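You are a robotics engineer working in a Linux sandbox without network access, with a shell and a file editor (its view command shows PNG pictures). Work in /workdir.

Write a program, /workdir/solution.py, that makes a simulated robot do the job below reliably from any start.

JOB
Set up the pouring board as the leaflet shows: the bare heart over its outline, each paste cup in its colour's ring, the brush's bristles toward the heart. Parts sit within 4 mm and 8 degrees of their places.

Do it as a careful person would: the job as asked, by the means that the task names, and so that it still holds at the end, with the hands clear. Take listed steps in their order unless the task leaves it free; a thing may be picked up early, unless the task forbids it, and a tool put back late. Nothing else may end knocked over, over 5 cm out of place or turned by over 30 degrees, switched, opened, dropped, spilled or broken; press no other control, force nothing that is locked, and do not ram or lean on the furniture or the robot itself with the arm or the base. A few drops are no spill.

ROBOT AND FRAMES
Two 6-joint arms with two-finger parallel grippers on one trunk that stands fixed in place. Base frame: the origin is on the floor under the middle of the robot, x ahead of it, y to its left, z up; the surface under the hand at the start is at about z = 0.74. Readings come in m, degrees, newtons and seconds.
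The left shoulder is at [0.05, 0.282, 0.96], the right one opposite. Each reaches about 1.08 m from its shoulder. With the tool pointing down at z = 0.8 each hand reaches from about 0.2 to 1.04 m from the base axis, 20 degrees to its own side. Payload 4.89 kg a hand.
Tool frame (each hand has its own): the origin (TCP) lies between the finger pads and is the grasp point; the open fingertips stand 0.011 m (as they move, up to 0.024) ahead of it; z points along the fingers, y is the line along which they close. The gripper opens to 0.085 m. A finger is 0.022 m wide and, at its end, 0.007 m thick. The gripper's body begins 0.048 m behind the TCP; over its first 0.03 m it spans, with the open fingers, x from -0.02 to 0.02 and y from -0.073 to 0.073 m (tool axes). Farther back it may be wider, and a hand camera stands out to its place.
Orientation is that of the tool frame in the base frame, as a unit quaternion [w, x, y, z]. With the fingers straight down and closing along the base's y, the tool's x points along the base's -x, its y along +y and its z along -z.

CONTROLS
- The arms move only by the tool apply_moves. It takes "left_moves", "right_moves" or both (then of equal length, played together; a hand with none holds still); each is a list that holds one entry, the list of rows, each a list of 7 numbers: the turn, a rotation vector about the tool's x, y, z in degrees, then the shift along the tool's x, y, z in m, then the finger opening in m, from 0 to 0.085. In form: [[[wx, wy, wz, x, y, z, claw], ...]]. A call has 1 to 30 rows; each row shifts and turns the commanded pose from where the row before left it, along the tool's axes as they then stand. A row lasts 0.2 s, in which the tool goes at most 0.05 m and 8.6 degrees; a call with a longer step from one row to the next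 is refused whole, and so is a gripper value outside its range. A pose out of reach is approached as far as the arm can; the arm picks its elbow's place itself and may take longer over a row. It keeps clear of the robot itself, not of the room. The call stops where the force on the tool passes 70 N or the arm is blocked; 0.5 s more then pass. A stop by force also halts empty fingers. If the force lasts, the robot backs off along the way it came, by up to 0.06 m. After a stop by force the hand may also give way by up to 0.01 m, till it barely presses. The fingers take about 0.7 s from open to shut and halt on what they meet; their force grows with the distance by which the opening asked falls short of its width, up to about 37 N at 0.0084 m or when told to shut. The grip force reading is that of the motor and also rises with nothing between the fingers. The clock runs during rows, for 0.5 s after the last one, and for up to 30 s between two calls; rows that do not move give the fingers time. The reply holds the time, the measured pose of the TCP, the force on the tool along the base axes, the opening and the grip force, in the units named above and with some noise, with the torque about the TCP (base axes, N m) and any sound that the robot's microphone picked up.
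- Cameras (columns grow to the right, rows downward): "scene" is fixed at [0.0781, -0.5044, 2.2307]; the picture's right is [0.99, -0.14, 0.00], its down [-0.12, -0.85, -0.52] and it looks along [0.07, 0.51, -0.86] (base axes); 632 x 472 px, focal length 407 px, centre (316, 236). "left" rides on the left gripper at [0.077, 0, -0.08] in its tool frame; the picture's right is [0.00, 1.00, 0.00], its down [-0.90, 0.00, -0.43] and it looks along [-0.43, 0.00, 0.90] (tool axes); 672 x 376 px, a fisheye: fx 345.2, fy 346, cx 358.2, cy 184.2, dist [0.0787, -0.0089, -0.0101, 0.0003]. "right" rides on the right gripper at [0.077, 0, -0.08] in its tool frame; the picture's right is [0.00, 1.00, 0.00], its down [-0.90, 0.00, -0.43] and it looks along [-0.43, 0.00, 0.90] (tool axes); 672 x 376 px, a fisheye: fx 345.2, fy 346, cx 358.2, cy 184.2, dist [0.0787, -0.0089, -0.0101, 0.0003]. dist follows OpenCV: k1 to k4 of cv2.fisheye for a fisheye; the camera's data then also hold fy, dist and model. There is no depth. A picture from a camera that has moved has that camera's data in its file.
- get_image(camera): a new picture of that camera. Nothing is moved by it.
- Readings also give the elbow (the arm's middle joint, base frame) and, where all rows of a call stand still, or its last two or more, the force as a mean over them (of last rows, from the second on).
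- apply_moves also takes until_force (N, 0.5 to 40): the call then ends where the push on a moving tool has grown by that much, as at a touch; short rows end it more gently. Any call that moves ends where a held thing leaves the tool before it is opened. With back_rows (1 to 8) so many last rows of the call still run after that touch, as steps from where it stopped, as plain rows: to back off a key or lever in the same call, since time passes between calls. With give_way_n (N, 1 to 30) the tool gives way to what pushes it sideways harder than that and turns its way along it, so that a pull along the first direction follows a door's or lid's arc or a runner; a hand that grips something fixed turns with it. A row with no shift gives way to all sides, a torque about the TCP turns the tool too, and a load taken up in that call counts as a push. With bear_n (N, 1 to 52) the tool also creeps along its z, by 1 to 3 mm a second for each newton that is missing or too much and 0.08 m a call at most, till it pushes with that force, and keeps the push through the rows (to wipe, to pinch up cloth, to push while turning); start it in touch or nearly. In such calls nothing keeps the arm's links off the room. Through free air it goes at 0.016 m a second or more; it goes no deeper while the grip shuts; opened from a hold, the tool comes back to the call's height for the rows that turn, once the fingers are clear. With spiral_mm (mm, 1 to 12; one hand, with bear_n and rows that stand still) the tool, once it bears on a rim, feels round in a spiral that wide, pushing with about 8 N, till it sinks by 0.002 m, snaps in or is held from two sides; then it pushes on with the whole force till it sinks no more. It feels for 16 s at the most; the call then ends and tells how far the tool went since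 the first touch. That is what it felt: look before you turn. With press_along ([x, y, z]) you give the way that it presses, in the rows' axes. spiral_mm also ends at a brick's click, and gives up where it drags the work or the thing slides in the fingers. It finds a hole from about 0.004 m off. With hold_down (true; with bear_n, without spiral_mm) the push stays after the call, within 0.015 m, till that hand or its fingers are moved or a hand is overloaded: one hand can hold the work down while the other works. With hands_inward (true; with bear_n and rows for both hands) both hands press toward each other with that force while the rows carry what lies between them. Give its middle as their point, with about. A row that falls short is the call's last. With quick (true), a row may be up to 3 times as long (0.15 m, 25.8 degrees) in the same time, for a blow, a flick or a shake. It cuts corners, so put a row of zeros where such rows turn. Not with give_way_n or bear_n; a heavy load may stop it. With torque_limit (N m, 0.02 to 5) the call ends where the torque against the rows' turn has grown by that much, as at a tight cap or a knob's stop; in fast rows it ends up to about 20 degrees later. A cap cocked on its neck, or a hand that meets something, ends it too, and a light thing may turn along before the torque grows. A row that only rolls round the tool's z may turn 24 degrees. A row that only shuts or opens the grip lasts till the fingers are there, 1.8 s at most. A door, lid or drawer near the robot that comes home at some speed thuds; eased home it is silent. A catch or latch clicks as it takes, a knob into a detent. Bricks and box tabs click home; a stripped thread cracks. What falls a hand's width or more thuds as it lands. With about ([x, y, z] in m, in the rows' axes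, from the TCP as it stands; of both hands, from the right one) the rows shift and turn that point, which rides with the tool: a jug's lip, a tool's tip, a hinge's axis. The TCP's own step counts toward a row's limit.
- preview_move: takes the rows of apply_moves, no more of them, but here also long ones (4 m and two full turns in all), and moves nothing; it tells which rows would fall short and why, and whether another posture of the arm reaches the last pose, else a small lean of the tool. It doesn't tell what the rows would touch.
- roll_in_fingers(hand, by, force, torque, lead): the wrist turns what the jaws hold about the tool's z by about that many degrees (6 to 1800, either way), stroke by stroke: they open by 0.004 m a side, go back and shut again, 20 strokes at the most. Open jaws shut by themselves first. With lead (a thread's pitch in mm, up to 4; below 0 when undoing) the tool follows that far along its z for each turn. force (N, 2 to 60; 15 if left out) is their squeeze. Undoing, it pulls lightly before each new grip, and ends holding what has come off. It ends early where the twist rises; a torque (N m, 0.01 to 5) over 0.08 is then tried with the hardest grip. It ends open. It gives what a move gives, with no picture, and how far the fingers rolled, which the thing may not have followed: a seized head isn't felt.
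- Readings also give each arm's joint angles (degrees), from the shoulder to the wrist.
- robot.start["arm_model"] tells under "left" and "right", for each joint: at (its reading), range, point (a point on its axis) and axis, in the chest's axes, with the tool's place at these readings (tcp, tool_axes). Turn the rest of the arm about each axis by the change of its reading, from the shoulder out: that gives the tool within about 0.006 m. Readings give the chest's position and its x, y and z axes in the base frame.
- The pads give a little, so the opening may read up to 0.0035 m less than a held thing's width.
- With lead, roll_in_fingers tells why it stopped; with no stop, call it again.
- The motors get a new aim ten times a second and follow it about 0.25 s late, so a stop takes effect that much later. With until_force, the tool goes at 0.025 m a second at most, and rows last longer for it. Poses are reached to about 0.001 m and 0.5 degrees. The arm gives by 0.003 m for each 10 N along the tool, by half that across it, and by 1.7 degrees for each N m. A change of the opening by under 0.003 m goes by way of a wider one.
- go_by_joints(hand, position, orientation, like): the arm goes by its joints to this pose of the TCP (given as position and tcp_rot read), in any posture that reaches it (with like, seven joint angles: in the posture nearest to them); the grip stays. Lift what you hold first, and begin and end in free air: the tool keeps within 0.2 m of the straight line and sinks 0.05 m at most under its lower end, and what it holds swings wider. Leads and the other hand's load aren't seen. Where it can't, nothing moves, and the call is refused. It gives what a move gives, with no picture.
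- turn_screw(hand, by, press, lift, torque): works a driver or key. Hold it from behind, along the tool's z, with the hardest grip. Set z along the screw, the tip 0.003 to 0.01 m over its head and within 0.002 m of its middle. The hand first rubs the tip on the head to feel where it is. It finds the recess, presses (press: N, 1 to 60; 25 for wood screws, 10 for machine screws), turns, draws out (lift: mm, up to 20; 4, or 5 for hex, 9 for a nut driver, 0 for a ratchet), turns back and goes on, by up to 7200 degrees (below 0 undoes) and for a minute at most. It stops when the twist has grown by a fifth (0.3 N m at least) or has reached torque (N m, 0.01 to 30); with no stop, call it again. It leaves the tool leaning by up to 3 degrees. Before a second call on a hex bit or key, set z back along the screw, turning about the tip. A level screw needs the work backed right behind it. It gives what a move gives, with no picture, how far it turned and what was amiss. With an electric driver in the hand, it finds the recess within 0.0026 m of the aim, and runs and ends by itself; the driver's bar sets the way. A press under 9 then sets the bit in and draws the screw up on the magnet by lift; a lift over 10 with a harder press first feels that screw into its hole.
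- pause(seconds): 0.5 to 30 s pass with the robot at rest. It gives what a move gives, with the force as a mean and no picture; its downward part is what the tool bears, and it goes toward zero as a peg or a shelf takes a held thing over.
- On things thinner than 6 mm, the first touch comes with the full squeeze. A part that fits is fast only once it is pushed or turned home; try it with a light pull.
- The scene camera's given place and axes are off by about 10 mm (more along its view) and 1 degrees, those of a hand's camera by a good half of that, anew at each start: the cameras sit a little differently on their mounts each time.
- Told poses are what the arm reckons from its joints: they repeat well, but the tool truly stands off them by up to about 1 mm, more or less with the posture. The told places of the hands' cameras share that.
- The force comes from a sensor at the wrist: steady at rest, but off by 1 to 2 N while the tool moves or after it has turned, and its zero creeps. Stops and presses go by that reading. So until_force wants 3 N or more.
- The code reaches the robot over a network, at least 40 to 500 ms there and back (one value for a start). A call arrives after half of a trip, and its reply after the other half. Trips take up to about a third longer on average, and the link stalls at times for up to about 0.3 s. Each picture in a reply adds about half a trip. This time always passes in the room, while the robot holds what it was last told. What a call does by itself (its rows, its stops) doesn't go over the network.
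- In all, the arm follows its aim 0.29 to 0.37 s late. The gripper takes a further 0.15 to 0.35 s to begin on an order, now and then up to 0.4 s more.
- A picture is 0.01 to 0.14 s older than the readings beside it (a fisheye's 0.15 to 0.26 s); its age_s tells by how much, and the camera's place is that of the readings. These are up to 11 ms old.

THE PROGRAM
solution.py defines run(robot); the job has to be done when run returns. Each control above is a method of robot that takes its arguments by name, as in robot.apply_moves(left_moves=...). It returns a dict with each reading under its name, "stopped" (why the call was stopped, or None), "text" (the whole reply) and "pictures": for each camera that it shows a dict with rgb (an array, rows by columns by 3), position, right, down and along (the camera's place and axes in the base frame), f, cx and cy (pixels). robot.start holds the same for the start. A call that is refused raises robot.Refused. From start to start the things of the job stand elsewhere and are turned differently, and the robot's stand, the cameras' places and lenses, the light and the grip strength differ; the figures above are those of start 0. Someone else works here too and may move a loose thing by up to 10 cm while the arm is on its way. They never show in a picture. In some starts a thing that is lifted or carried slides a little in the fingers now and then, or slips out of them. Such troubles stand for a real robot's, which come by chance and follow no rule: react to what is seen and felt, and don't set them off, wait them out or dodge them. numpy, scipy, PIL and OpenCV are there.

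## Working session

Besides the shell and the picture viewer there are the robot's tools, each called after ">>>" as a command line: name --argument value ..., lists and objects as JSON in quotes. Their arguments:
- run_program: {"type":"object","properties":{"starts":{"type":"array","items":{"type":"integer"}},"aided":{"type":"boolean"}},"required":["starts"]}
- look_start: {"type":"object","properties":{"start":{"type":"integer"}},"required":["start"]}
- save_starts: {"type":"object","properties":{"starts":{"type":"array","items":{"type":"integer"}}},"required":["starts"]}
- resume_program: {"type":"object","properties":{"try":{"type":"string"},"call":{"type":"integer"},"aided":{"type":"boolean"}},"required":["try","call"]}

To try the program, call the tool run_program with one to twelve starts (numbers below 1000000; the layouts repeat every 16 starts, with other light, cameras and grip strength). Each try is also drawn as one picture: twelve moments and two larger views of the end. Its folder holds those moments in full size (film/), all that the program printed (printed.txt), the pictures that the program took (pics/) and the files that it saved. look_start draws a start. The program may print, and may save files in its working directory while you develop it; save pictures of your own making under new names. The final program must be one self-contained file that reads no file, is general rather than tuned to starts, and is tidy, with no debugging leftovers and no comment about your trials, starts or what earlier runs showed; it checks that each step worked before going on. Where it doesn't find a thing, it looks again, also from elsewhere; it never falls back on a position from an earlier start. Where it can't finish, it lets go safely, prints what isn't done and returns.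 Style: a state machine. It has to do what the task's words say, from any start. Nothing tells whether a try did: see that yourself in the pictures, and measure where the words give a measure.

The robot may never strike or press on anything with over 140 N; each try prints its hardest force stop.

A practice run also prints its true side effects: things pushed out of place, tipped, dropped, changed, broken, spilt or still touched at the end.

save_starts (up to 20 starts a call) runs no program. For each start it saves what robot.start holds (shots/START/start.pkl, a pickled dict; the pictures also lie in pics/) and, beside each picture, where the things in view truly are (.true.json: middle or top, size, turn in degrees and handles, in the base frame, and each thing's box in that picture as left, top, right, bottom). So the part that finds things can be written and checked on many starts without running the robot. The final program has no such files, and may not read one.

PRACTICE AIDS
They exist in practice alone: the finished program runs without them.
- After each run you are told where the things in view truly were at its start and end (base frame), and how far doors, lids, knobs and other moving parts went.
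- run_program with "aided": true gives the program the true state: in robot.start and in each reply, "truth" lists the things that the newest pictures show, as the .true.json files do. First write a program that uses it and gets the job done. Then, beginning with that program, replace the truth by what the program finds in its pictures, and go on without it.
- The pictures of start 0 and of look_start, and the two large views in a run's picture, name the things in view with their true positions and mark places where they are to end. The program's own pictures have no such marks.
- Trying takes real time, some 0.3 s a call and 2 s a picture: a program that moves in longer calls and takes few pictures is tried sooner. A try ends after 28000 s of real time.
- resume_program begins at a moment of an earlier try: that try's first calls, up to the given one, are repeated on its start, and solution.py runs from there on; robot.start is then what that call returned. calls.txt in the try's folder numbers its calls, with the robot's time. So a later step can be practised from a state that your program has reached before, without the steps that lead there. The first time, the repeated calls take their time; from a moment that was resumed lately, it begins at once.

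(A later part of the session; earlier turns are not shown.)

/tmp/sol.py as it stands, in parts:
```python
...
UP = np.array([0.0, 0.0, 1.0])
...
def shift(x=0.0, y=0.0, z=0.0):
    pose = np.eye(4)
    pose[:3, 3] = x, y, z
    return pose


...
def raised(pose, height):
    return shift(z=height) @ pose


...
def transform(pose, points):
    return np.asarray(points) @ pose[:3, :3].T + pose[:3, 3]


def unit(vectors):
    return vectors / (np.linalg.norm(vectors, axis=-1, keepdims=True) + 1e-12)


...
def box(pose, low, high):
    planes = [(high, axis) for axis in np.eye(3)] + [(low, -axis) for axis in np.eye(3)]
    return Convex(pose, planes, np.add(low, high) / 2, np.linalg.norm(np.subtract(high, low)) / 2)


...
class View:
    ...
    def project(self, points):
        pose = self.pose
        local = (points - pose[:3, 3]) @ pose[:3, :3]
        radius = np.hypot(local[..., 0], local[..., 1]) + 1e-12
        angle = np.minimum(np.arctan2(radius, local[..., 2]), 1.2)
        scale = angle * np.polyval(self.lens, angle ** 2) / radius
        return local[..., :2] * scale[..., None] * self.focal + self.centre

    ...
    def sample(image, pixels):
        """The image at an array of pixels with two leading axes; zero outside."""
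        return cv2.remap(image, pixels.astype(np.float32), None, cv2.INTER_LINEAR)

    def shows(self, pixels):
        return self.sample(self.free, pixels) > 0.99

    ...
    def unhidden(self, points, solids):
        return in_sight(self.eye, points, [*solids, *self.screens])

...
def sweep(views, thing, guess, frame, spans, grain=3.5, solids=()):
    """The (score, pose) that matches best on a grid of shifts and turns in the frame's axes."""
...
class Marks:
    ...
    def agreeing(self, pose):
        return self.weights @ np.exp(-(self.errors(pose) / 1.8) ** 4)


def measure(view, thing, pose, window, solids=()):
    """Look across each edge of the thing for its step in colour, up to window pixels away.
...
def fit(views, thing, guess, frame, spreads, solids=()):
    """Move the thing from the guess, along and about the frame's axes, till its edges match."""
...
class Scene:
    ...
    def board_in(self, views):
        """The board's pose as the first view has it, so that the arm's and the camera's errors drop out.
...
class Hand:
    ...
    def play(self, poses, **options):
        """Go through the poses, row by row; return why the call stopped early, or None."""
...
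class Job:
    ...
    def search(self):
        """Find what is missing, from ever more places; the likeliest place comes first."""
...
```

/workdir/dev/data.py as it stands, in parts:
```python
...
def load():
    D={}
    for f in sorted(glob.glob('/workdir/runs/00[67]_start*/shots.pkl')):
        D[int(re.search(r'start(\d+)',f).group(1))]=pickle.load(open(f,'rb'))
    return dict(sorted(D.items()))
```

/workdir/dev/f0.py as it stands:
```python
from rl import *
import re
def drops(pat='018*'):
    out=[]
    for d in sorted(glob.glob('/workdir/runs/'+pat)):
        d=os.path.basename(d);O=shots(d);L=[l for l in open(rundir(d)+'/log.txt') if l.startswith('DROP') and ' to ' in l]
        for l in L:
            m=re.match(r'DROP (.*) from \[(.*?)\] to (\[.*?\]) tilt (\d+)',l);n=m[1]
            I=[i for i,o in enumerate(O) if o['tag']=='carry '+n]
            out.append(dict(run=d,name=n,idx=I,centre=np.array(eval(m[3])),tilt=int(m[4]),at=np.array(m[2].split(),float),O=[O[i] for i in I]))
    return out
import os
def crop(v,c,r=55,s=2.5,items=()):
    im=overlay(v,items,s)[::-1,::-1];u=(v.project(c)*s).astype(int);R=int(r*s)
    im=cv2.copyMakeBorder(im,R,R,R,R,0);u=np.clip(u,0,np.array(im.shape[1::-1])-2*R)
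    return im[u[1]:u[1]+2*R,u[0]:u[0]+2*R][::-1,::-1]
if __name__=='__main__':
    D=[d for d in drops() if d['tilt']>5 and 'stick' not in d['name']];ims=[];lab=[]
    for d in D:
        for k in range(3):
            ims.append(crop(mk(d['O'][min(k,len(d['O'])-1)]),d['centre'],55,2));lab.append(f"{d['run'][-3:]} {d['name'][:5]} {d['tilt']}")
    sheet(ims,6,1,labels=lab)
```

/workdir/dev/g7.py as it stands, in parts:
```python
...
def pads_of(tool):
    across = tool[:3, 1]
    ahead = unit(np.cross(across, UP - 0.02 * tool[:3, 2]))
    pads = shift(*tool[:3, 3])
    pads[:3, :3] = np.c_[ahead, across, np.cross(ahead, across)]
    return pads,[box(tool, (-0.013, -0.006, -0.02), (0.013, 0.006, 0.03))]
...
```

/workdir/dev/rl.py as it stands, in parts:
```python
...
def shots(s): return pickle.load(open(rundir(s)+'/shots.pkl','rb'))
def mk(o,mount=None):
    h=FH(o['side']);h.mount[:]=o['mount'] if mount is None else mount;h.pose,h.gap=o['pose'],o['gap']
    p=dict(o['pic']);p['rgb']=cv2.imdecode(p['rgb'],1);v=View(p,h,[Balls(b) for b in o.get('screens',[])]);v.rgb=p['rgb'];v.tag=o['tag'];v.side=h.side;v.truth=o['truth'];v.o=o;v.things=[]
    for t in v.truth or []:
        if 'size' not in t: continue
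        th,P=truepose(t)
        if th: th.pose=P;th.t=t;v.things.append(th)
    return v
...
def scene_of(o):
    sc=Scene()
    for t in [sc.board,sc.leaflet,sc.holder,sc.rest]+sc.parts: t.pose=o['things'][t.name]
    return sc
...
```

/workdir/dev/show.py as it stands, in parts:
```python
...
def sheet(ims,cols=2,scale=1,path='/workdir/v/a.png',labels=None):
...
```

```bash
cd /workdir; sed -n '195,262p;398,450p' src/40_things.py; cat src/45_scene.py | sed -n '1,192p'
```

```text
class Part(Thing):
    """A thing to be moved.

    seats are its places in the board's frame, and seat is the one it has been seen to sit in.
    socket is how deep it sinks into its seat, spiral how widely the seat is felt for, hover how far
    back the tool begins its approach, margins how much wider than the part the fingers are to take
    and to leave it, and play the spans of a search and the spreads of a fit for it in the fingers.
    That search is made for each of the slides, by which the part may have sunk between the pads.
    A flat part shows the hand that holds it only its edge, so it is looked at from elsewhere.
    nestle is a last small move of the part in its seat, before the fingers open.

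    If it can be picked up after a fall, lying is its pose on its side but for place and heading.
    tumbles are the ways in which it may then be turned about its middle, give or take the wobble.
    """
    symmetries = [np.eye(4)]
    seat, nestle, lift, hover, spiral, flat = None, None, 0.03, 0.075, 0.004, False
    play, slides = ((0, 0.002, 0.02, 0, 0, 0), (0, 0.001, 0.01, 0, 0, 0)), [0]

    def __init__(self, name):
        super().__init__(name)
        self.tried = []

    @property
    def girth(self):
        """How high its middle is when it lies."""
        return (self.lying @ self.middle)[2, 3] - TABLE_Z

    def lies(self, pose):
        """Whether it has fallen over or down."""
        return pose[2, 2] < 0.7

    def has_room(self, pose, solids):
        return clearance(placed_balls(pose[None], self.balls()), solids)[0] > -0.007

    def could_rest(self, pose, solids):
        """Whether it would touch some of the solids at that pose, without being sunk into them."""
        balls = placed_balls(pose[None], self.balls())
        return clearance(balls, solids)[0] < 0.003 and room(balls[0, :, :3].mean(0), solids) > self.girth / 2 - 0.003

    def stances(self, pose, grip, taking):
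        """The ways to hold the part by this grip where it rests at pose."""
        opening, pose = grip.width + self.margins[not taking], self.gripped(pose)
        grasps = [raised(pose @ symmetry @ grip.pose, GRAZE * (grip.grazing and self.lies(pose)))
                  for symmetry in self.symmetries]
        return [Stance([(grasp @ shift(z=-back), opening) for back in (self.hover, 0.03, 0)]) for grasp in grasps]

    def gripped(self, pose):
        """The pose that it takes as the fingers shut on it."""
        return pose

    def stays(self, sight, pose):
        """Whether a sight, if only a weak one, bears out that the part is at pose."""
        leeway = (0.01, 8 * DEG) if sight.sure else (0.004, 5 * DEG)
        return sight.least > 0.42 and sight.seen > 0.15 and close(sight.pose, pose, *leeway)

    def face(self):
        """The direction from which it is seen best, if there is one."""
        return None

    def restings(self, on_board):
        return []

    def sits(self, pose, goal):
        """Whether the part at pose is well within the leeway of its place."""
        return apart(pose, goal) < 0.0028 and abs(wrap(yaw_of(pose) - yaw_of(goal))) < 4 * DEG


class Round(Part):
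class Stick(Part):
    """The frame lies in the lower end, with x across the flat side.

    It is carried high, as it can slide far down in the fingers.  Its round end cannot stand, so it
    is left leaning on one end of the slot with its foot close by.
    """
    nestle = shift(0.0012, 0, 0.0007) @ turn(y=1.2 * DEG)
    IN_HOLDER = shift(0.062, 0.019, 0.012)
    seats, socket, margins = [shift(*STICK_PLACE)], 0.028, (0.028, 0.018)
    lift, hover, spiral, flat = 0.083, 0.06, 0.002, True
    symmetries = [end @ turn(z=spin) for end in (np.eye(4), shift(z=0.114) @ turn(y=np.pi)) for spin in (0, np.pi)]
    play, slides = ((0, 0, 0.0045, 0, 10 * DEG, 0), (0.002, 0.002, 0.01, 0, 0.1, 0)), 0.009 * np.arange(-1, 6)
    size, grain = 0.114, 1.5
    mark = ((0, 0, 0.057), 0.008, WOOD)
    lying, middle = level(-0.057, 0, TABLE_Z + 0.001, np.pi / 2) @ turn(x=np.pi / 2), shift(z=0.008)
    tumbles, wobble = [turn(x=tilt * DEG) for tilt in (90, 83, 97)], (5 * DEG, 0, 2 * DEG)

    def slack(self, pose, reach=0.0, swing=0.0):
        """Upright in a slot it can only lean."""
        if self.lies(pose):
            return super().slack(pose, reach, swing)
        return (0.002, 0.002, 0, 5 * DEG, 5 * DEG, 0), (0.001, 0.001, 0, 0.05, 0.05, 0)

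    def sits(self, pose, goal):
        return apart(pose @ shift(z=0.057), goal) < 0.0032

    def face(self):
        return self.pose[:3, 1]

    def gripped(self, pose):
        return pose if self.lies(pose) else level(*transform(pose, 0.014 * UP)[:2], pose[2, 3], yaw_of(pose))

    def edges(self, eye):
        face = turn(x=np.pi / 2)
        return moved_edges(face, silhouette(stadium(0.114, 0.01), (-0.001, 0.001), transform(inverse(face), eye), TAN))

    def solids(self):
        return [box(self.pose, (-0.007, -0.003, 0), (0.007, 0.003, 0.114))]

    def balls(self):
        return np.array([(0, 0, z, 0.006) for z in np.linspace(0.005, 0.109, 12)])

    def grips(self):
        return [Grip(pointing((0, 0, 0.09), 0, lean), 0.002, abs(lean)) for lean in LEANS[:7]]

    def fallen_grips(self):
        """Lying flat it can be taken only by its edges, with the corners of the pads."""
        under = shift(0, -0.001, 0.1) @ turn(x=-np.pi / 2)
        return [grazing_grip(under @ turn(z=side * np.pi / 2), side * lean * DEG, 0.01)
                for side in (1, -1) for lean in (27, 35, 43)]


class Heart(Part):


# ---------------------------------------------------------------------------------------------
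# What is known of the table
# ---------------------------------------------------------------------------------------------

class Clutter:
    """Whatever else lies about: cells that every view shows coloured or dark, taken as low posts."""
    CORNER, CELL, SHAPE, TOP = np.array([0.1, -0.8]), 0.008, (150, 220), TABLE_Z + 0.026
    centre, extent = np.zeros(3), np.inf

    def __init__(self, views, solids):
        cells = np.moveaxis(np.indices(self.SHAPE), 0, -1) * self.CELL + self.CORNER
        places = np.dstack([cells, np.full(self.SHAPE, TABLE_Z + 0.008)])
        seen, plain = np.zeros((2, *self.SHAPE), bool)
        for view in views:
            pixels = view.project(places)
            light, *tints = np.moveaxis(view.sample(view.channels, pixels), -1, 0)
            seen |= view.shows(pixels)
            plain |= view.shows(pixels) & (np.hypot(*tints) < 0.15) & (light > 0.35)
        known = clearance(point_balls(places.reshape(-1, 3)), solids) < 0.03
        taken = (seen & ~plain & ~known.reshape(self.SHAPE)).astype(np.uint8)
        taken = cv2.morphologyEx(taken, cv2.MORPH_OPEN, np.ones((2, 2), np.uint8))
        self.room = (cv2.distanceTransform(1 - taken, cv2.DIST_L2, 5) - 1.5) * self.CELL
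        self.bare = cells[plain & (self.room > 0.05)]

    def distance(self, points):
        cells = np.clip((points[:, :2] - self.CORNER) / self.CELL + 0.5, 0, np.array(self.SHAPE) - 1)
        return np.hypot(np.maximum(self.room[tuple(cells.astype(int).T)], 0),
                        np.maximum(points[:, 2] - self.TOP, 0))


class Scene:
    """The things of the job; parts are listed in the leaflet's order."""

    def __init__(self):
        self.board, self.leaflet = Board("board"), Leaflet("leaflet")
        self.holder, self.rest = Holder("brush holder"), Rest("heart's rest")
        self.risers = [Riser(f"riser cup {number}") for number in (1, 2, 3, 4)]
        self.heart = Heart("heart", [self.rest, *self.risers])
        self.cups = [PasteCup(colour) for colour in ("silver", "gold", "red")]
        self.dropper, self.tools = Dropper("dropper"), [Brush("brush"), Stick("stir stick")]
        self.parts = [*self.risers, self.heart, *self.cups, self.dropper, *self.tools]
        self.clutter = None

    @property
    def mapped(self):
        return self.clutter is not None

    def solids(self, *but):
        """The solids of the things whose places are known, but for those named."""
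        things = [self.board, self.leaflet, self.holder, self.rest, *self.parts]
        return [solid for thing in things if thing.pose is not None and thing not in but
                for solid in thing.solids()]

    def obstacles(self, *but):
        return [slab(TABLE_Z), *filter(None, [self.clutter]), *self.solids(*but)]

    def missing(self):
        """The things to look for, the plainest to see first."""
        things = [self.heart, self.holder, *self.cups[::-1], self.dropper, *self.risers, *self.tools]
        return [thing for thing in things if thing.pose is None]

    def forget(self, part):
        """Take a part as lost; if it was in the holder, that may have been moved with all on it."""
        on_holder = [tool for tool in self.tools if tool.pose is not None and self.holder.pose is not None
                     and apart(tool.pose, self.holder.pose @ tool.IN_HOLDER) < 0.005]
        for thing in [self.holder, *on_holder] if part in on_holder else [part]:
            thing.pose = None
        part.seat = None

    def berths(self, thing):
        """The free places made for a part, where it is looked for first."""
        berths = [self.board.pose @ seat for seat in thing.seats] if thing in self.parts and self.mapped else []
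        if thing in self.tools and self.holder.pose is not None:
            berths.append(self.holder.pose @ thing.IN_HOLDER)
        return [berth for berth in berths if thing.has_room(berth, self.solids(thing, self.board, self.holder))]

    def locate(self, thing, views, least_seen=0.3):
        """Give the thing the pose that the views agree on best; of several views, two must see it."""
        solids, best, found = self.solids(thing), 0.1, None
        sights = [track([view], thing, berth, solids=solids) for berth, view in product(self.berths(thing), views)]
        for on_board in (False, True) if self.mapped else (False,):
            for resting in thing.restings(on_board):
                sights += [sight for sight in discover(views, thing, resting, solids)
                           if self.board.carries(sight.pose) == on_board and thing.has_room(sight.pose, solids)]
        for guess in [sight.pose for sight in sights if sight.sure]:
            agreed = [view for view in views if view.sees(transform(guess, thing.mark[0]))
                      and track([view], thing, guess, 0.006, 2 * DEG, solids).sure]
            if len(agreed) >= min(2, len(views)):
                joint = fit(agreed, thing, guess, shift(*guess[:3, 3]), thing.slack(guess)[1], solids)
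                score = (joint.support - 0.45) * len(agreed)
                if joint.seen > least_seen and score > best:
                    best, thing.pose, found = score, joint.pose, (agreed, joint)
        if found and self.mapped and thing.tumbles and found[1].support < 0.8:
            self.confirm(thing, found[0][-3:], thing.pose, found[1].support)

    def leads(self, part, views, last_seen):
        """The poses at which the views show something like the part after a fall, the likeliest first."""
        contrast, solids = (*part.mark[2][:3], 2.5), self.solids(part)
        known = self.solids(part, self.board) + self.board.fittings()
        places, sights = [], []
        striking = spots(views, contrast, TABLE_Z + part.girth + np.arange(4) * 0.014, min(part.mark[1], 0.012))
        for place in sorted(striking, key=lambda place: apart(shift(*place), last_seen) // 0.12):
            free = room(place, solids) > 0.2 * part.girth and room(place * (1, 1, 0), [self.clutter]) > 0.01
            if free and len(places) < 8 and all(np.linalg.norm(place - other) > part.girth for other in places):
                clear = sorted((view for view in views if view.sees(place, solids)), key=lambda view: view.slant(place))
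                if sum(stands_out(view, place, contrast, known) for view in clear) > 1:
                    places.append(place)
                    sights.append(rummage(clear[:3], part, place, solids))
        return [sight.pose for sight in sorted(sights, key=lambda sight: -sight.support)
                if sight.support > 0.4 and part.could_rest(sight.pose, [slab(TABLE_Z), *solids])]

    def confirm(self, part, views, guess, rival=0.56):
        """Give a fallen part its pose, if the views show it near the guess with more support than a rival."""
        solids = self.solids(part)
        sight = rummage(views, part, (guess @ part.middle)[:3, 3], solids, guess)
        if sight.unanimous() and sight.support > rival + 0.04 and part.could_rest(sight.pose, [slab(TABLE_Z), *solids]):
            part.pose = sight.pose

    def complete(self, views):
        """Look for the missing things in the views; return whether all are known now."""
        missing = self.missing()
        for thing in missing if len(views) > 1 else []:
            self.locate(thing, views)
            if thing is self.heart and thing.pose is not None and abs(thing.pose - thing.resting)[2, 3] < 0.002:
                if self.rest.pose is None or apart(self.rest.pose, thing.pose) > 0.03:
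                    self.rest.pose = thing.pose @ Rest.UNDER_HEART
        if self.holder in missing and all(tool.pose is None for tool in self.tools if tool in missing):
            self.holder.pose = None
        if not self.mapped and not self.missing():
            self.clutter = Clutter(views, self.solids())
        return not self.missing()

    def board_seen(self, view):
        """The board's pose in one view; if it has been nudged, it is noted anew with all that sits on it."""
        board, solids = self.board, self.solids(self.board)
        sight = fit([view], board, board.pose, board.pose, (0.002, 0.002, 0, 0, 0, 0.003), solids)
        if sight.support < 0.75:
            pose = sweep([view], board, board.pose, board.pose, (0.012, 0.012, 0, 0, 0, 3 * DEG), solids=solids)[1]
            rival = fit([view], board, pose, pose, (0.002, 0.002, 0, 0, 0, 0.02), solids)
            sight = rival if rival.support > sight.support + 0.15 else sight
        if sight.support < 0.55 or sight.seen < 0.08:
            return board.pose
        if not close(sight.pose, board.pose, 0.003, DEG):
            change = sight.pose @ inverse(board.pose)
            for thing in [board, *(part for part in self.parts if part.seat is not None)]:
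                thing.pose = change @ thing.pose
        return sight.pose

    def board_in(self, views):
        """The board's pose as the first view has it, so that the arm's and the camera's errors drop out.

        The other views are shifted so as to agree with it.
        """
        poses = [self.board_seen(view) for view in views]
        for view, pose in zip(views, poses):
            view.told = poses[0] @ inverse(pose) @ view.told
        return poses[0]

    def judge(self, part, views, seat):
        """Look for a part where it was left, and note whether it sits in that seat; return whether it was seen."""
        board = self.board_in(views)
        sight = track(views, part, part.pose, 0.008, 4 * DEG, self.solids(part))
        if not sight.unanimous() and not part.stays(sight, part.pose):
            return False
        part.pose = sight.pose
        part.seat = seat if seat is not None and part.sits(part.pose, board @ seat) else None
        return True

    def next_choices(self):
        """The (part, seat) pairs open in the first step of the leaflet that is not done, nearest first."""
        waiting = [part for part in self.parts if part.seat is None]
        parts = [part for part in waiting if part.seats is waiting[0].seats]
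        pairs = [(part, seat) for part in parts for seat in part.seats
                 if not any(seat is other.seat for other in self.parts)]
        return sorted(pairs, key=lambda pair: apart(pair[0].pose, self.board.pose @ pair[1]))

    def stops(self, part):
        """Poses at which the part can be put down on its way."""
        if part is self.heart:
            poses = [self.rest.pose @ inverse(Rest.UNDER_HEART) @ turn(z=yaw * DEG) for yaw in (0, 25, -25, 50, -50)]
            return [pose for pose in poses if part.has_room(pose, self.solids(part))]
        places = np.pad(self.clutter.bare, ((0, 0), (0, 1)))
        places = places[clearance(point_balls(places + TABLE_Z * UP), self.solids(part), 0.1) > 0.08]
        chosen = []
        while len(places) and len(chosen) < 8:
            chosen.append(places[np.linalg.norm(places[:, :2] - (0.6, -0.05), axis=1).argmin()])
            places = places[np.linalg.norm(places - chosen[-1], axis=1) > 0.07]
        upright = ([self.holder.pose @ part.IN_HOLDER] if part in self.tools
                   else [shift(*place) @ part.resting for place in chosen])
        return upright + [level(*place, yaw * DEG) @ part.lying for place in chosen[:4] for yaw in range(0, 360, 45)]
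```

```bash
cd /workdir; ls runs | tail -8; d=$(ls -d runs/030*149*); ls $d; grep -n "c17[0-9]\|c18[0-9]\|c19[0-9]" $d/log.txt | cut -c1-260 | head -50; cat dev/spy.py; cat dev/g6.py; cat dev/g7.py
```

```text
029_start156
029_start157
030_start142
030_start146
030_start148
030_start149
030_start152
030_start156
calls.txt
film
film.png
log.txt
pics
printed.txt
shots.pkl
solution.py
33:  approach c173 v48 t401 cpu0 err [ 0.2  3.2 -0. ] tilt 0.8/4 yaw 0.2 0.98/0.66/0.5mm/3.3 0.98/0.66/0.3mm/0.1 0.99/0.66/2.1mm/0.4
34:  grasp c175 v48 t406 cpu0 gap 0.002
35:  aim c181 v50 t420 cpu1 err [  0.9  -6.8 -36.1] tilt 8.9/4 yaw 0.1 B[ 0.3 -0.8] 0.72(0.54)/0.58/40.3mm/9.2
36:  aim c190 v52 t438 cpu1 err [  1.3  -1.8 -37.2] tilt 0.5/13 yaw 0.2 B[ 0.5 -0.5] 0.61(0.38)/0.69/19.5mm/0.2
37:  set_down c197 v52 t454 cpu0  feel False [-0.5  0.  36.1] feel False [-0.3 -0.3 -4.8]
import pickle as _pk,time as _t,traceback as _tb
np.set_printoptions(precision=3,suppress=True,linewidth=200)
class _Spy:
    def __init__(s,r): s.r=r;s.Refused=r.Refused;s.start=r.start;s.calls=0;s.t=0;s.truth=None
    def apply_moves(s,**k):
        x=s.r.apply_moves(**k);s.calls+=1;s.t=x['time_s'];s.last=x
        if x['stopped'] and 'until_force' not in k or 'spiral_mm' in k: _log('   STOP',x['stopped'],x['text'][-250:].replace('\n',' | ') if 'spiral_mm' in k else '')
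        if 'sound' in x['text'].lower() or 'thud' in x['text']: _log('   SOUND',[l for l in x['text'].split('\n') if 'sound' in l.lower() or 'thud' in l])
        return x
    def get_image(s,**k):
        x=s.r.get_image(**k);s.calls+=1;s.truth=x.get('truth');s.pic=x['pictures'][k['camera']];return x
_L=None
def _log(*a): print(*a,file=_L,flush=True)
def _mid(p):
    z={Riser:0.02,PasteCup:0.0285,Dropper:0.049,Stick:0.057}.get(type(p),0);return transform(p.pose,(0,0,z))
def _err(p,truth):
    key={'riser':'riser','heart':'plywood','brush':'dabbing','stir':'stir','dropper':'dropper'}.get(p.name.split()[0],p.name)
    c=[t for t in truth or [] if key in t['name'] and 'size' in t]
    if not c or p.pose is None: return ''
    t=min(c,key=lambda t:np.linalg.norm(t['centre']-_mid(p)))
    return f"err {((_mid(p)-t['centre'])*1000).round(1)} tilt {np.degrees(np.arccos(min(1,p.pose[2,2]))):.1f}/{t['tilt']}"+(f" yaw {wrap(yaw_of(p.pose)-t['yaw']*DEG)/DEG:.1f}" if not isinstance(p,Round) else '')
def run(robot):
    global _L,track,track_held
    _L=open('log.txt','w');spy=_Spy(robot);job=Job(spy);shots=[];state=['']
    look=Hand.look
    def spylook(h,*scr):
        v=look(h,*scr);p=dict(spy.pic);p['rgb']=cv2.imencode('.png',p['rgb'])[1];m=job.move
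        shots.append(dict(screens=[s.balls for s in scr],tag=state[0]+' '+(m.part.name if m else ''),side=h.side,pose=h.pose,gap=h.gap,pic=p,truth=spy.truth,call=spy.calls,mount=h.mount.copy(),tool=m and m.hand.pose,things={t.name:t.pose for t in [job.scene.board,job.scene.leaflet,job.scene.holder,job.scene.rest]+job.scene.parts}));return v
    Hand.look=spylook
    seen=[]
    def wrapt(f):
        def g(v,th,guess,*a,**k):
            x=f(v,th,guess,*a,**k)
            if state[0] in('approach','aim','check','inspect'):
                d=inverse(guess)@x.pose;seen.append(f"{x.support:.2f}{f'({x.least:.2f})' if len(v)>1 else ''}/{x.seen:.2f}/{np.linalg.norm(d[:3,3])*1000:.1f}mm/{np.linalg.norm(rotvec(d))/DEG:.1f}")
            return x
        return g
    track=wrapt(track);track_held=wrapt(track_held)
    bi=job.scene.board_in
    def board_in(*a):
        P=bi(*a);seen.append('B'+str(((P-job.scene.board.pose)[:2,3]*1000).round(1)));return P
    job.scene.board_in=board_in
    def wraps(n):
        f=getattr(job,n)
        def g():
            lost=[p for p in job.scene.parts if p.pose is None and job.scene.mapped];state[0]=n;m=job.move;seen.clear();t0=_t.process_time()
            try: r=f()
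            except Exception as e: _log(f'!! {n} c{spy.calls} v{len(shots)}',repr(e),*seen,_err(m.part,spy.truth) if m else '');raise
            m=job.move or m;x=''
            if n=='plan' and job.move: x=f"{m.part.name} {m.hand.side} lean {np.degrees(np.arccos(min(1,-m.take.hover[2,2]))):.0f},{np.degrees(np.arccos(min(1,-m.leave.hover[2,2]))):.0f} cost {m.cost():.1f} {'STOP' if m.seat is None else ''} from {m.part.pose[:3,3]}"
            if n in('approach','aim','check'): x=_err(m.part,spy.truth)
            if n=='check': x+=f" seat {m.part.seat is not None} off {apart(shift(*_mid(m.part)),m.target)*1000:.1f}"
            if n=='grasp': x=f'gap {m.hand.gap}'
            if n=='calibrate': x=f"{len(job.views)} views {[h.mount*1000 for h in job.hands]}"
            if n=='search': x=f"{len(job.views)} views "+' '.join(f'{p.name} at {p.pose[:3,3]} {_err(p,spy.truth)}' for p in lost if p.pose is not None)
            if n!='carry': _log(f"{'' if n in('plan','search','inspect','recover') else '  '}{n} c{spy.calls} v{len(shots)} t{spy.t:.0f} cpu{_t.process_time()-t0:.0f}",x,*seen)
            return r
        setattr(job,n,g)
    for s in State:
        if s is not State.END: wraps(s.name.lower())
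    feel=Hand.feel
    def spyfeel(h,end,*a):
        r=feel(h,end,*a)
        if state[0]=='set_down': seen.append(f"feel {r} {((h.pose-job.move.leave.grasp)[:3,3]*1000).round(1)}")
        return r
    Hand.feel=spyfeel
    try: job.run()
    except Exception: _log(_tb.format_exc());raise
    finally: _pk.dump(shots,open('shots.pkl','wb'))
from f0 import *
A=pickle.load(open('/tmp/aims.pkl','rb'))
ims=[];lab=[]
for n in map(int,sys.argv[1:]):
    r,a,b,t=A[n];V=[mk(a),mk(b)];sc=scene_of(a);p=sc.tools[1];sc.board_in(V)
    for v in V:
        ims.append(crop(v,np.array(t['centre']),100,1.6,()));lab.append(f'{n} {r[-3:]}')
sheet(ims,4,1,labels=lab)
from f0 import *
A=pickle.load(open('/tmp/aims.pkl','rb'))
def pads_of(tool):
    across = tool[:3, 1]
    ahead = unit(np.cross(across, UP - 0.02 * tool[:3, 2]))
    pads = shift(*tool[:3, 3])
    pads[:3, :3] = np.c_[ahead, across, np.cross(ahead, across)]
    return pads,[box(tool, (-0.013, -0.006, -0.02), (0.013, 0.006, 0.03))]
SP=(0.002,0.002,0.01,0,0.1,0)
def vA(V,p,g,tool,grain=1.5,z=0.045,t=10):
    pads,shade=pads_of(tool)
    return fit(V,p,sweep(V,p,g,pads,(0,0,z,0,t*DEG,0),grain,shade)[1],pads,SP,shade)
def vB(V,p,g,tool,grain=2,step=0.009,t=10,key=lambda s:s.support):
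    pads,shade=pads_of(tool)
    S=[fit(V,p,sweep(V,p,raised(g,-d),pads,(0,0,step/2,0,t*DEG,0),grain,shade)[1],pads,SP,shade) for d in np.arange(-step,0.046,step)]
    return max(S,key=key)
def vC(V,p,g,tool,grain=1.5,z=0.045,t=10):
    pads,shade=pads_of(tool)
    s=fit(V,p,sweep(V,p,g,pads,(0,0,0.02,0,t*DEG,0),3,shade)[1],pads,SP,shade)
    P=sweep(V,p,s.pose,s.pose,(0,0,z,0,0,0),grain,shade)[1]
    return fit(V,p,P,pads,SP,shade)
cases=[]
for n,(r,a,b,t) in enumerate(A):
    V=[mk(a),mk(b)];sc=scene_of(a);p=sc.tools[1];sc.board_in(V)
    ts=transform(p.pose,(0,0,0.057))[2]-t['centre'][2]
    if n in(43,51,52,57,58): continue
    cases.append((n,r,V,p,a,t,ts))
def test(f,verbose=False):
    E=[];t0=time.process_time()
    for n,r,V,p,a,t,ts in cases:
        row=[]
        for s in (0,0.012,0.025,0.038):
            g=raised(p.pose,s-ts);x=f(V,p,g,a['tool']);P=x.pose if x.support>0.55 and x.least>0.4 and x.seen>0.15 else g
            e=(transform(P,(0,0,0.057))-t['centre'])*1000;E.append((s,*e));row.append((e[2],x))
        if verbose and max(abs(e) for e,x in row)>4: print(n,r,*[f'{e:.0f}({x.support:.2f},{x.least:.2f},{x.seen:.2f})' for e,x in row])
    E=np.array(E);print(len(E),'bad',(abs(E[:,3])>4).sum(),'>10:',(abs(E[:,3])>10).sum(),'bad s=0',(abs(E[E[:,0]==0,3])>4).sum(),'xy',np.percentile(np.hypot(E[:,1],E[:,2]),[50,90,97]),f'{(time.process_time()-t0)/len(E):.2f}s')
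from functools import partial as F
if __name__=='__main__':
  for a in sys.argv[1:]: print(a);test(eval(a),True)
```

```bash
cd /workdir/dev; cat f0.py; sed -n 22,48p ../runs/030_start149/log.txt | cut -c1-240
cat > g8.py <<'E'
from f0 import *
S=pickle.load(open('../runs/030_start149/shots.pkl','rb'))
ims=[];lab=[]
for i in (47,48,49,50,51):
    s=S[i];v=mk(s);t=[t for t in s['truth'] or [] if 'stir' in t['name']]
    print(i,s['tag'],s['side'],t and (t[0]['centre'],t[0]['tilt'],t[0]['yaw']), s['tool'][:3,3], s['things']['stir stick'][:3,3])
    if t: c=np.array(t[0]['centre'])
    ims.append(crop(v,c,110,1.8,()));lab.append(str(i))
sheet(ims,3,1,labels=lab)
E
python g8.py
```

```text
from rl import *
import re
def drops(pat='018*'):
    out=[]
    for d in sorted(glob.glob('/workdir/runs/'+pat)):
        d=os.path.basename(d);O=shots(d);L=[l for l in open(rundir(d)+'/log.txt') if l.startswith('DROP') and ' to ' in l]
        for l in L:
            m=re.match(r'DROP (.*) from \[(.*?)\] to (\[.*?\]) tilt (\d+)',l);n=m[1]
            I=[i for i,o in enumerate(O) if o['tag']=='carry '+n]
            out.append(dict(run=d,name=n,idx=I,centre=np.array(eval(m[3])),tilt=int(m[4]),at=np.array(m[2].split(),float),O=[O[i] for i in I]))
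    return out
import os
def crop(v,c,r=55,s=2.5,items=()):
    im=overlay(v,items,s)[::-1,::-1];u=(v.project(c)*s).astype(int);R=int(r*s)
    im=cv2.copyMakeBorder(im,R,R,R,R,0);u=np.clip(u,0,np.array(im.shape[1::-1])-2*R)
    return im[u[1]:u[1]+2*R,u[0]:u[0]+2*R][::-1,::-1]
if __name__=='__main__':
    D=[d for d in drops() if d['tilt']>5 and 'stick' not in d['name']];ims=[];lab=[]
    for d in D:
        for k in range(3):
            ims.append(crop(mk(d['O'][min(k,len(d['O'])-1)]),d['centre'],55,2));lab.append(f"{d['run'][-3:]} {d['name'][:5]} {d['tilt']}")
    sheet(ims,6,1,labels=lab)
  set_down c127 v35 t310 cpu0  feel False [ 0.4 -0.6 35.4] feel True [ 0.6 -0.2 -0.2]
NEST 1.8 0.4 4.0 -0.2 5 4.2 1.3 4.8 -0.3 0.642 0.212
  check c135 v38 t324 cpu1 err [ 0.7 -0.3 -0.2] tilt 4.8/5 yaw 0.1 seat False off 3.9 B[ 0.6 -0.6] 0.81(0.68)/0.66/1.9mm/4.6 B[ 0.6 -0.6] 0.98(0.96)/0.66/0.9mm/1.5
plan c135 v38 t324 cpu0 stir stick left lean 0,0 cost 0.5  from [0.581 0.083 0.754]
  approach c144 v41 t340 cpu0 err [-0.  -1.9 -0.4] tilt 6.4/5 yaw 0.0 0.98/0.67/1.2mm/1.7 0.98/0.66/0.2mm/1.4 1.00/0.66/2.0mm/0.5
  grasp c146 v41 t344 cpu0 gap 0.002
  aim c152 v43 t358 cpu1 err [-0.3 -0.   0.7] tilt 4.7/5 yaw 179.7 B[-0.2 -0.2] 0.84(0.76)/0.54/3.2mm/5.1
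  set_down c159 v43 t375 cpu0  feel False [-0.6  1.  35.5] feel True [-0.  -0.5  0.3]
NEST 1.2 1.2 3.0 -0.3 4 3.1 0.2 4.1 0.0 0.642 0.212
  check c164 v45 t385 cpu0 err [-0.4 -0.1 -0.1] tilt 4.1/4 yaw 0.2 seat True off 2.9 B[ 0.2 -0. ] 0.95(0.91)/0.67/1.3mm/4.1
plan c164 v45 t385 cpu0 stir stick left lean 0,0 cost 0.5  from [0.58  0.084 0.754]
  approach c173 v48 t401 cpu0 err [ 0.2  3.2 -0. ] tilt 0.8/4 yaw 0.2 0.98/0.66/0.5mm/3.3 0.98/0.66/0.3mm/0.1 0.99/0.66/2.1mm/0.4
  grasp c175 v48 t406 cpu0 gap 0.002
  aim c181 v50 t420 cpu1 err [  0.9  -6.8 -36.1] tilt 8.9/4 yaw 0.1 B[ 0.3 -0.8] 0.72(0.54)/0.58/40.3mm/9.2
  aim c190 v52 t438 cpu1 err [  1.3  -1.8 -37.2] tilt 0.5/13 yaw 0.2 B[ 0.5 -0.5] 0.61(0.38)/0.69/19.5mm/0.2
  set_down c197 v52 t454 cpu0  feel False [-0.5  0.  36.1] feel False [-0.3 -0.3 -4.8]
!! check c205 v55 Trouble('the stir stick is not where it was left') B[ 0.5 -0.4] 0.63(0.27)/0.79/0.6mm/5.2 B[ 0.5 -0.4] 0.65(0.38)/0.67/0.1mm/2.5 err [ 4.3 53.4 43. ] tilt 0.0/116 yaw -179.8
recover c206 v55 t472 cpu0 
search c328 v91 t903 cpu161 21 views 
  finish c330 v91 t918 cpu0 
47 approach stir stick left ([0.58, 0.08, 0.811], 4, -93.0) [0.58  0.084 0.843] [0.58  0.084 0.754]
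48 aim stir stick left ([0.58, 0.08, 0.894], 4, -93.0) [0.58  0.084 0.927] [0.58  0.084 0.837]
49 aim stir stick right ([0.58, 0.08, 0.894], 4, -93.0) [0.58  0.084 0.927] [0.58  0.084 0.837]
50 aim stir stick left ([0.579, 0.083, 0.93], 13, -92.0) [0.579 0.082 0.963] [0.58  0.081 0.837]
51 aim stir stick right ([0.579, 0.083, 0.931], 13, -93.0) [0.579 0.082 0.963] [0.58  0.081 0.837]
```

View /workdir/v/a.png

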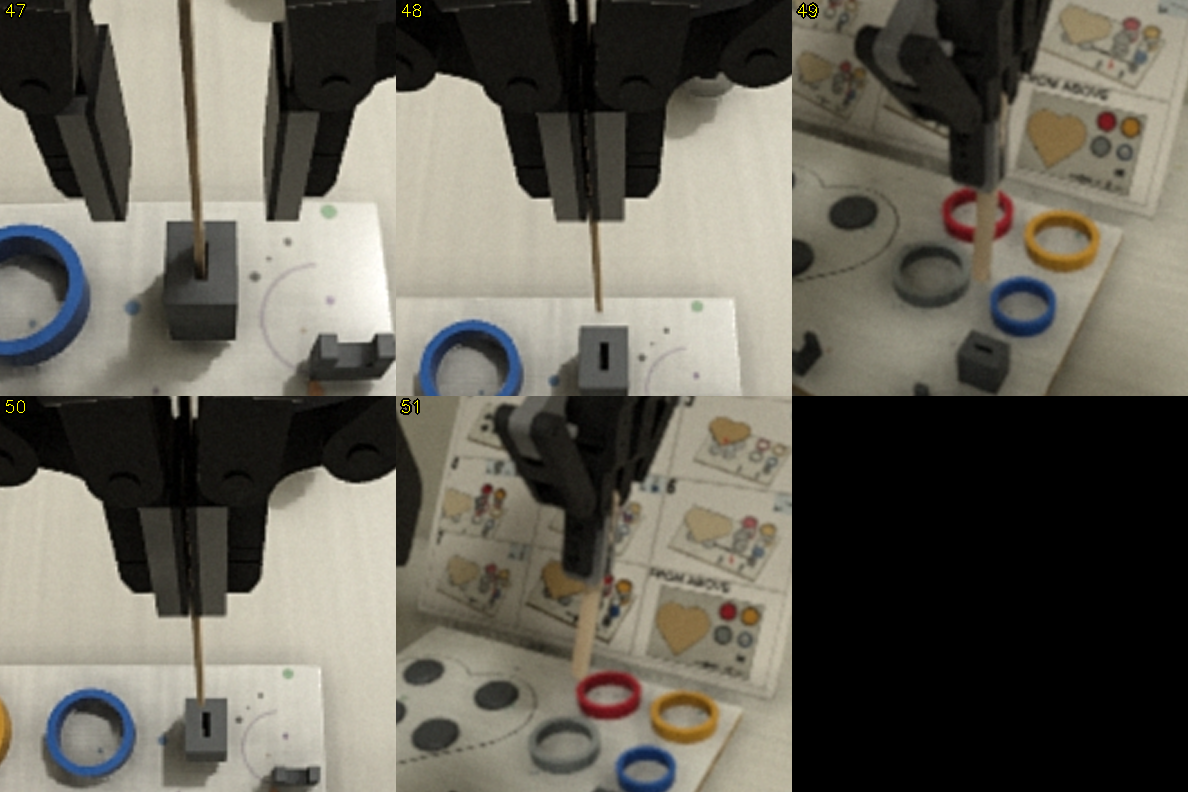

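```bash
cd /workdir/dev; cat > g9.py <<'E'
from f0 import *
from g7 import pads_of
S=pickle.load(open('../runs/030_start149/shots.pkl','rb'))
ims=[];lab=[]
for i in (48,50):
    a,b=S[i],S[i+1];V=[mk(a),mk(b)];sc=scene_of(a);p=sc.tools[1];sc.board_in(V)
    t=[t for t in b['truth'] if 'stir' in t['name']][0]
    pads,shade=pads_of(a['tool']);X=[]
    for d in 0.009*np.arange(-5 if i==50 else -1,6):
        P=sweep(V,p,raised(p.pose,-d),pads,p.play[0],solids=shade)[1];x=fit(V,p,P,pads,p.play[1],shade);X.append(x)
        M=[measure(v,p,x.pose,3,shade) for v in V]
        print(i,round(d*1000),((transform(x.pose,(0,0,0.057))-t['centre'])*1000).round(1),f'{x.support:.2f} {x.least:.2f} {x.seen:.2f}',[(round(m.agreeing(x.pose)),round(m.expected)) for m in M])
    for x in (X[1 if i==48 else 1],X[-1]):
      for v in V: ims.append(crop(v,np.array(t['centre']),80,1.85,[(p,x.pose)]));lab.append(str(i))
sheet(ims,4,1,labels=lab)
E
python g9.py
```

```text
48 -9 [0.2 0.4 9.8] 0.57 0.45 0.57 [(22, 30), (18, 46)]
48 0 [ 0.3  1.8 -3.7] 0.69 0.50 0.48 [(24, 24), (20, 38)]
48 9 [ 0.6 -1.2 -6.9] 0.61 0.38 0.44 [(22, 22), (12, 33)]
48 18 [  0.8  -4.4 -20.5] 0.68 0.48 0.48 [(25, 25), (17, 38)]
48 27 [  0.7  -3.4 -33. ] 0.62 0.42 0.56 [(26, 32), (17, 42)]
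48 36 [  0.9  -6.8 -36.1] 0.72 0.54 0.58 [(29, 30), (24, 44)]
48 45 [  0.8  -7.3 -44.4] 0.61 0.34 0.63 [(32, 34), (16, 46)]
50 -45 [ 0.6  1.  10.8] 0.56 0.40 0.58 [(24, 30), (18, 45)]
50 -36 [ 0.6  1.7 -0.5] 0.80 0.72 0.53 [(23, 25), (31, 43)]
50 -27 [  1.4  -3.8 -13.9] 0.63 0.42 0.46 [(21, 21), (16, 38)]
50 -18 [  2.   -9.2 -16.4] 0.51 0.50 0.32 [(2, 2), (19, 39)]
50 -9 [  1.6  -4.6 -22.5] 0.61 0.41 0.48 [(22, 22), (16, 40)]
50 0 [  2.4 -13.4 -39.2] 0.52 0.45 0.44 [(9, 9), (19, 47)]
50 9 [  1.8  -4.4 -56.5] 0.60 0.37 0.68 [(33, 35), (18, 56)]
50 18 [  1.8  -4.4 -56.5] 0.61 0.38 0.69 [(33, 35), (17, 56)]
50 27 [  0.3 -19.2 -63.7] 0.42 0.40 0.63 [(7, 14), (25, 64)]
50 36 [  2.2  -9.2 -75.7] 0.56 0.37 0.80 [(34, 38), (22, 64)]
50 45 [  2.3  -9.7 -82.9] 0.55 0.35 0.83 [(35, 42), (22, 64)]
```

View /workdir/v/a.png

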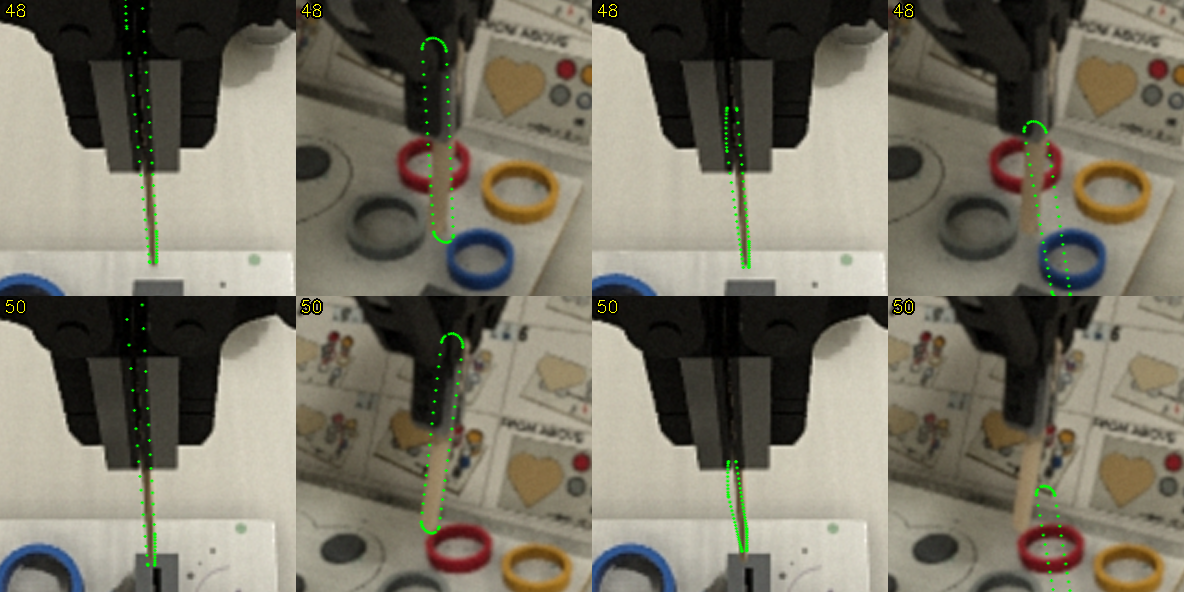

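```bash
cd /workdir; cat src/30_view.py; python - <<'E'
import glob,re,collections
C=collections.Counter()
for f in sorted(glob.glob('runs/0[2-3]*/log.txt')):
    part=None
    for l in open(f):
        if l.startswith('plan'):
            m=re.search(r'cpu\d+ (\w+)',l);part=m and m[1];stop='STOP' in l
        if 'set_down' in l and 'feel' in l:
            fs=re.findall(r'feel (\w+)',l);C[part,stop,tuple(fs)]+=1
for k,v in sorted(C.items(),key=str):print(k,v)
E
```

```text
# ---------------------------------------------------------------------------------------------
# Pictures
# ---------------------------------------------------------------------------------------------

def nudge(values):
    """The pose of a shift followed by a rotation vector."""
    return shift(*values[:3]) @ turn(*values[3:])


def colour_channels(rgb):
    """Lightness, red less blue and red less green, balanced so that the table is (1, 0, 0)."""
    image = cv2.GaussianBlur(rgb.astype(np.float32), (0, 0), 0.7)
    pixels = image[::4, ::4].reshape(-1, 3)
    high, low = pixels.max(1), pixels.min(1)
    plain = pixels[(low > 0.66 * high) & (low > np.percentile(low, 40))]
    image /= np.median(plain, axis=0) if len(plain) > 100 else np.percentile(high, 70)
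    light = image.mean(2)
    around = cv2.GaussianBlur(light, (0, 0), 4) + 0.15
    tints = [cv2.GaussianBlur(image[..., 0] - image[..., k], (0, 0), 0.6) / around for k in (2, 1)]
    return np.dstack([light, *tints])


class View:
    """A picture of a hand's fisheye camera, with the hand as it stood; screens are solids then in its way."""

    def __init__(self, picture, hand, screens=()):
        self.mount, self.screens = hand.mount, screens
        self.told = shift(*picture["position"])
        axes = np.array([picture["right"], picture["down"], picture["along"]]).T
        self.told[:3, :3] = Rotation.from_matrix(axes).as_matrix()
        self.focal = np.array([picture["f"], picture["fy"]])
        self.centre = np.array([picture["cx"], picture["cy"]])
        self.lens = np.append(picture["dist"][::-1], 1.0)
        self.channels = colour_channels(picture["rgb"])
        self.lowest = picture["rgb"].min(2)
        self.free = self.beside_balls(placed_balls(hand.pose[None], gripper_balls(hand.gap))[0])

    @property
    def pose(self):
        return self.told @ nudge(self.mount)

    @property
    def eye(self):
        return self.pose[:3, 3]

    def project(self, points):
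        pose = self.pose
        local = (points - pose[:3, 3]) @ pose[:3, :3]
        radius = np.hypot(local[..., 0], local[..., 1]) + 1e-12
        angle = np.minimum(np.arctan2(radius, local[..., 2]), 1.2)
        scale = angle * np.polyval(self.lens, angle ** 2) / radius
        return local[..., :2] * scale[..., None] * self.focal + self.centre

    def beside_balls(self, balls):
        """Ones where the picture is not covered by the balls."""
        free = np.ones(self.channels.shape[:2], np.float32)
        ranges = np.linalg.norm(balls[:, :3] - self.eye, axis=1)
        ahead = (balls[:, :3] - self.eye) @ self.pose[:3, 2] > np.maximum(balls[:, 3], 0.3 * ranges)
        for ball, distance in zip(balls[ahead], ranges[ahead]):
            radius = 1.1 * self.focal[0] * np.arcsin(ball[3] / distance) + 3
            cv2.circle(free, self.project(ball[:3]).round().astype(int).tolist(), int(radius), 0, -1)
        return free

    @staticmethod
    def sample(image, pixels):
        """The image at an array of pixels with two leading axes; zero outside."""
        return cv2.remap(image, pixels.astype(np.float32), None, cv2.INTER_LINEAR)

    def shows(self, pixels):
        return self.sample(self.free, pixels) > 0.99

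    def burnt_out(self, lines):
        """Which lines of pixels are plain white from end to end."""
        return (self.sample(self.lowest, lines) > 246).mean(1) > 0.9

    def unhidden(self, points, solids):
        return in_sight(self.eye, points, [*solids, *self.screens])

    def sees(self, point, solids=()):
        return bool(self.shows(self.project(point[None, None])).all() and self.unhidden(point[None], solids).all())

    def slant(self, point):
        """How poor a look the camera has at a point: far off, off its axis or from low down."""
        ray = point - self.eye
        return np.linalg.norm(ray) * (3 - unit(ray) @ self.pose[:3, 2] + unit(ray)[2])
('brush', False, ('False', 'True')) 8
('brush', False, ('True',)) 26
('dropper', False, ('False', 'True')) 8
('dropper', False, ('True', 'True')) 1
('dropper', False, ('True',)) 25
('dropper', True, ('True',)) 3
('gold', False, ('False', 'True')) 8
('gold', False, ('True',)) 26
('heart', False, ('False', 'False')) 8
('heart', False, ('False',)) 29
('red', False, ('False', 'True')) 8
('red', False, ('True', 'True')) 1
('red', False, ('True',)) 25
('red', True, ('False', 'True')) 1
('red', True, ('True',)) 2
('riser', False, ('False', 'True')) 32
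('riser', False, ('True',)) 119
('riser', True, ('True',)) 5
('silver', False, ('False', 'True')) 7
('silver', False, ('False', 'True', 'True')) 2
('silver', False, ('True',)) 26
('stir', False, ('False', 'False')) 1
('stir', False, ('False', 'True')) 62
('stir', False, ('False', 'True', 'True')) 9
('stir', False, ('True', 'True')) 8
('stir', False, ('True',)) 24
```

```bash
cd /workdir/dev; cat rl.py | head -40; cat > h0.py <<'E'
from f0 import *
A=[]
for d in sorted(glob.glob('/workdir/runs/028*')+glob.glob('/workdir/runs/030*')):
    S=pickle.load(open(d+'/shots.pkl','rb'))
    for a,b in zip(S,S[1:]):
        if a['tag']==b['tag']=='aim stir stick' and a['side']!=b['side'] and np.allclose(a['pose'],a['tool']):
            t=[t for t in (b['truth'] or [])+(a['truth'] or []) if 'stir' in t['name']]
            if t: A.append((os.path.basename(d),a,b,t[0]))
pickle.dump(A,open('/tmp/aims2.pkl','wb'));print(len(A))
E
python h0.py; cat > h1.py <<'E'
from f0 import *
A=pickle.load(open('/tmp/aims2.pkl','rb'))
R=[]
for n,(r,a,b,t) in enumerate(A):
    V=[mk(a),mk(b)];sc=scene_of(a);p=sc.tools[1];sc.board_in(V)
    c=np.array(t['centre']);pts=c+np.outer([-0.03,-0.02,-0.01,0],UP)
    ch=V[1].sample(V[1].channels,V[1].project(pts[None]))[0]
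    R.append(np.median(ch,0))
R=np.array(R);print(np.percentile(R,[0,5,25,50,75,95,100],axis=0))
E
python h1.py
```

```text
from pv import *
import glob
def rundir(s): return sorted(glob.glob(f'/workdir/runs/*_start{s}'))[-1] if isinstance(s,int) else '/workdir/runs/'+s
def shots(s): return pickle.load(open(rundir(s)+'/shots.pkl','rb'))
def mk(o,mount=None):
    h=FH(o['side']);h.mount[:]=o['mount'] if mount is None else mount;h.pose,h.gap=o['pose'],o['gap']
    p=dict(o['pic']);p['rgb']=cv2.imdecode(p['rgb'],1);v=View(p,h,[Balls(b) for b in o.get('screens',[])]);v.rgb=p['rgb'];v.tag=o['tag'];v.side=h.side;v.truth=o['truth'];v.o=o;v.things=[]
    for t in v.truth or []:
        if 'size' not in t: continue
        th,P=truepose(t)
        if th: th.pose=P;th.t=t;v.things.append(th)
    return v
def views(s,idx=None):
    O=shots(s);M={o['side']:o['mount'] for o in O}
    return [mk(O[i],M[O[i]['side']]) for i in (range(len(O)) if idx is None else idx)]
def scene_of(o):
    sc=Scene()
    for t in [sc.board,sc.leaflet,sc.holder,sc.rest]+sc.parts: t.pose=o['things'][t.name]
    return sc
def plain(v): return v.rgb[::-1,::-1,::-1]
if __name__=='__main__':
    s=sys.argv[1];s=int(s) if s.isdigit() else s;idx=list(eval(sys.argv[2]));V=views(s,idx)
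    sheet([plain(v) for v in V],int(sys.argv[3]),float(sys.argv[4]),labels=[f'{i} {v.tag} {v.side[0]}' for i,v in zip(idx,V)])
83
[[0.491 0.182 0.059]
 [0.559 0.199 0.067]
 [0.619 0.209 0.088]
 [0.742 0.224 0.095]
 [0.788 0.238 0.1  ]
 [0.826 0.274 0.114]
 [0.869 0.287 0.123]]
```

```bash
cd /workdir/dev; cat > h2.py <<'E'
from f0 import *
from multiprocessing import Pool
A=pickle.load(open('/tmp/aims2.pkl','rb'))+[x for n,x in enumerate(pickle.load(open('/tmp/aims.pkl','rb'))) if n not in(43,51,52,57,58)]
def pads_of(tool):
    across = tool[:3, 1]
    ahead = unit(np.cross(across, UP - 0.02 * tool[:3, 2]))
    pads = shift(*tool[:3, 3])
    pads[:3, :3] = np.c_[ahead, across, np.cross(ahead, across)]
    return pads,[box(tool, (-0.013, -0.006, -0.02), (0.013, 0.006, 0.03))]
def job(n):
    r,a,b,t=A[n];V=[mk(a),mk(b)];sc=scene_of(a);p=sc.tools[1];sc.board_in(V)
    ts=transform(p.pose,(0,0,0.057))[2]-t['centre'][2]
    pads,shade=pads_of(a['tool']);out=[]
    for off in (0,0.003,0.006):
      row=[]
      for d in 0.009*np.arange(-7,8):
        g=raised(p.pose,-ts-d-off)
        x=fit(V,p,sweep(V,p,g,pads,p.play[0],solids=shade)[1],pads,p.play[1],shade)
        pts=transform(x.pose,np.outer(np.linspace(0.003,0.111,28),UP));F=[]
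        for v in V:
            px=v.project(pts[None]);F.append((v.sample(v.channels,px)[0],v.shows(px)[0]&v.unhidden(pts,shade)))
        row.append(dict(d=d+off,e=(transform(x.pose,(0,0,0.057))-t['centre'])*1000,support=x.support,least=x.least,seen=x.seen,F=F))
      out.append(row)
    return r,ts,out
if __name__=='__main__':
    cv2.setNumThreads(1)
    with Pool(2) as P: R=P.map(job,range(len(A)))
    pickle.dump(R,open('/tmp/hyp.pkl','wb'))
E
time OMP_NUM_THREADS=1 OPENBLAS_NUM_THREADS=1 python h2.py
```

```text
real	2m17.508s
user	4m22.231s
sys	0m0.917s
```

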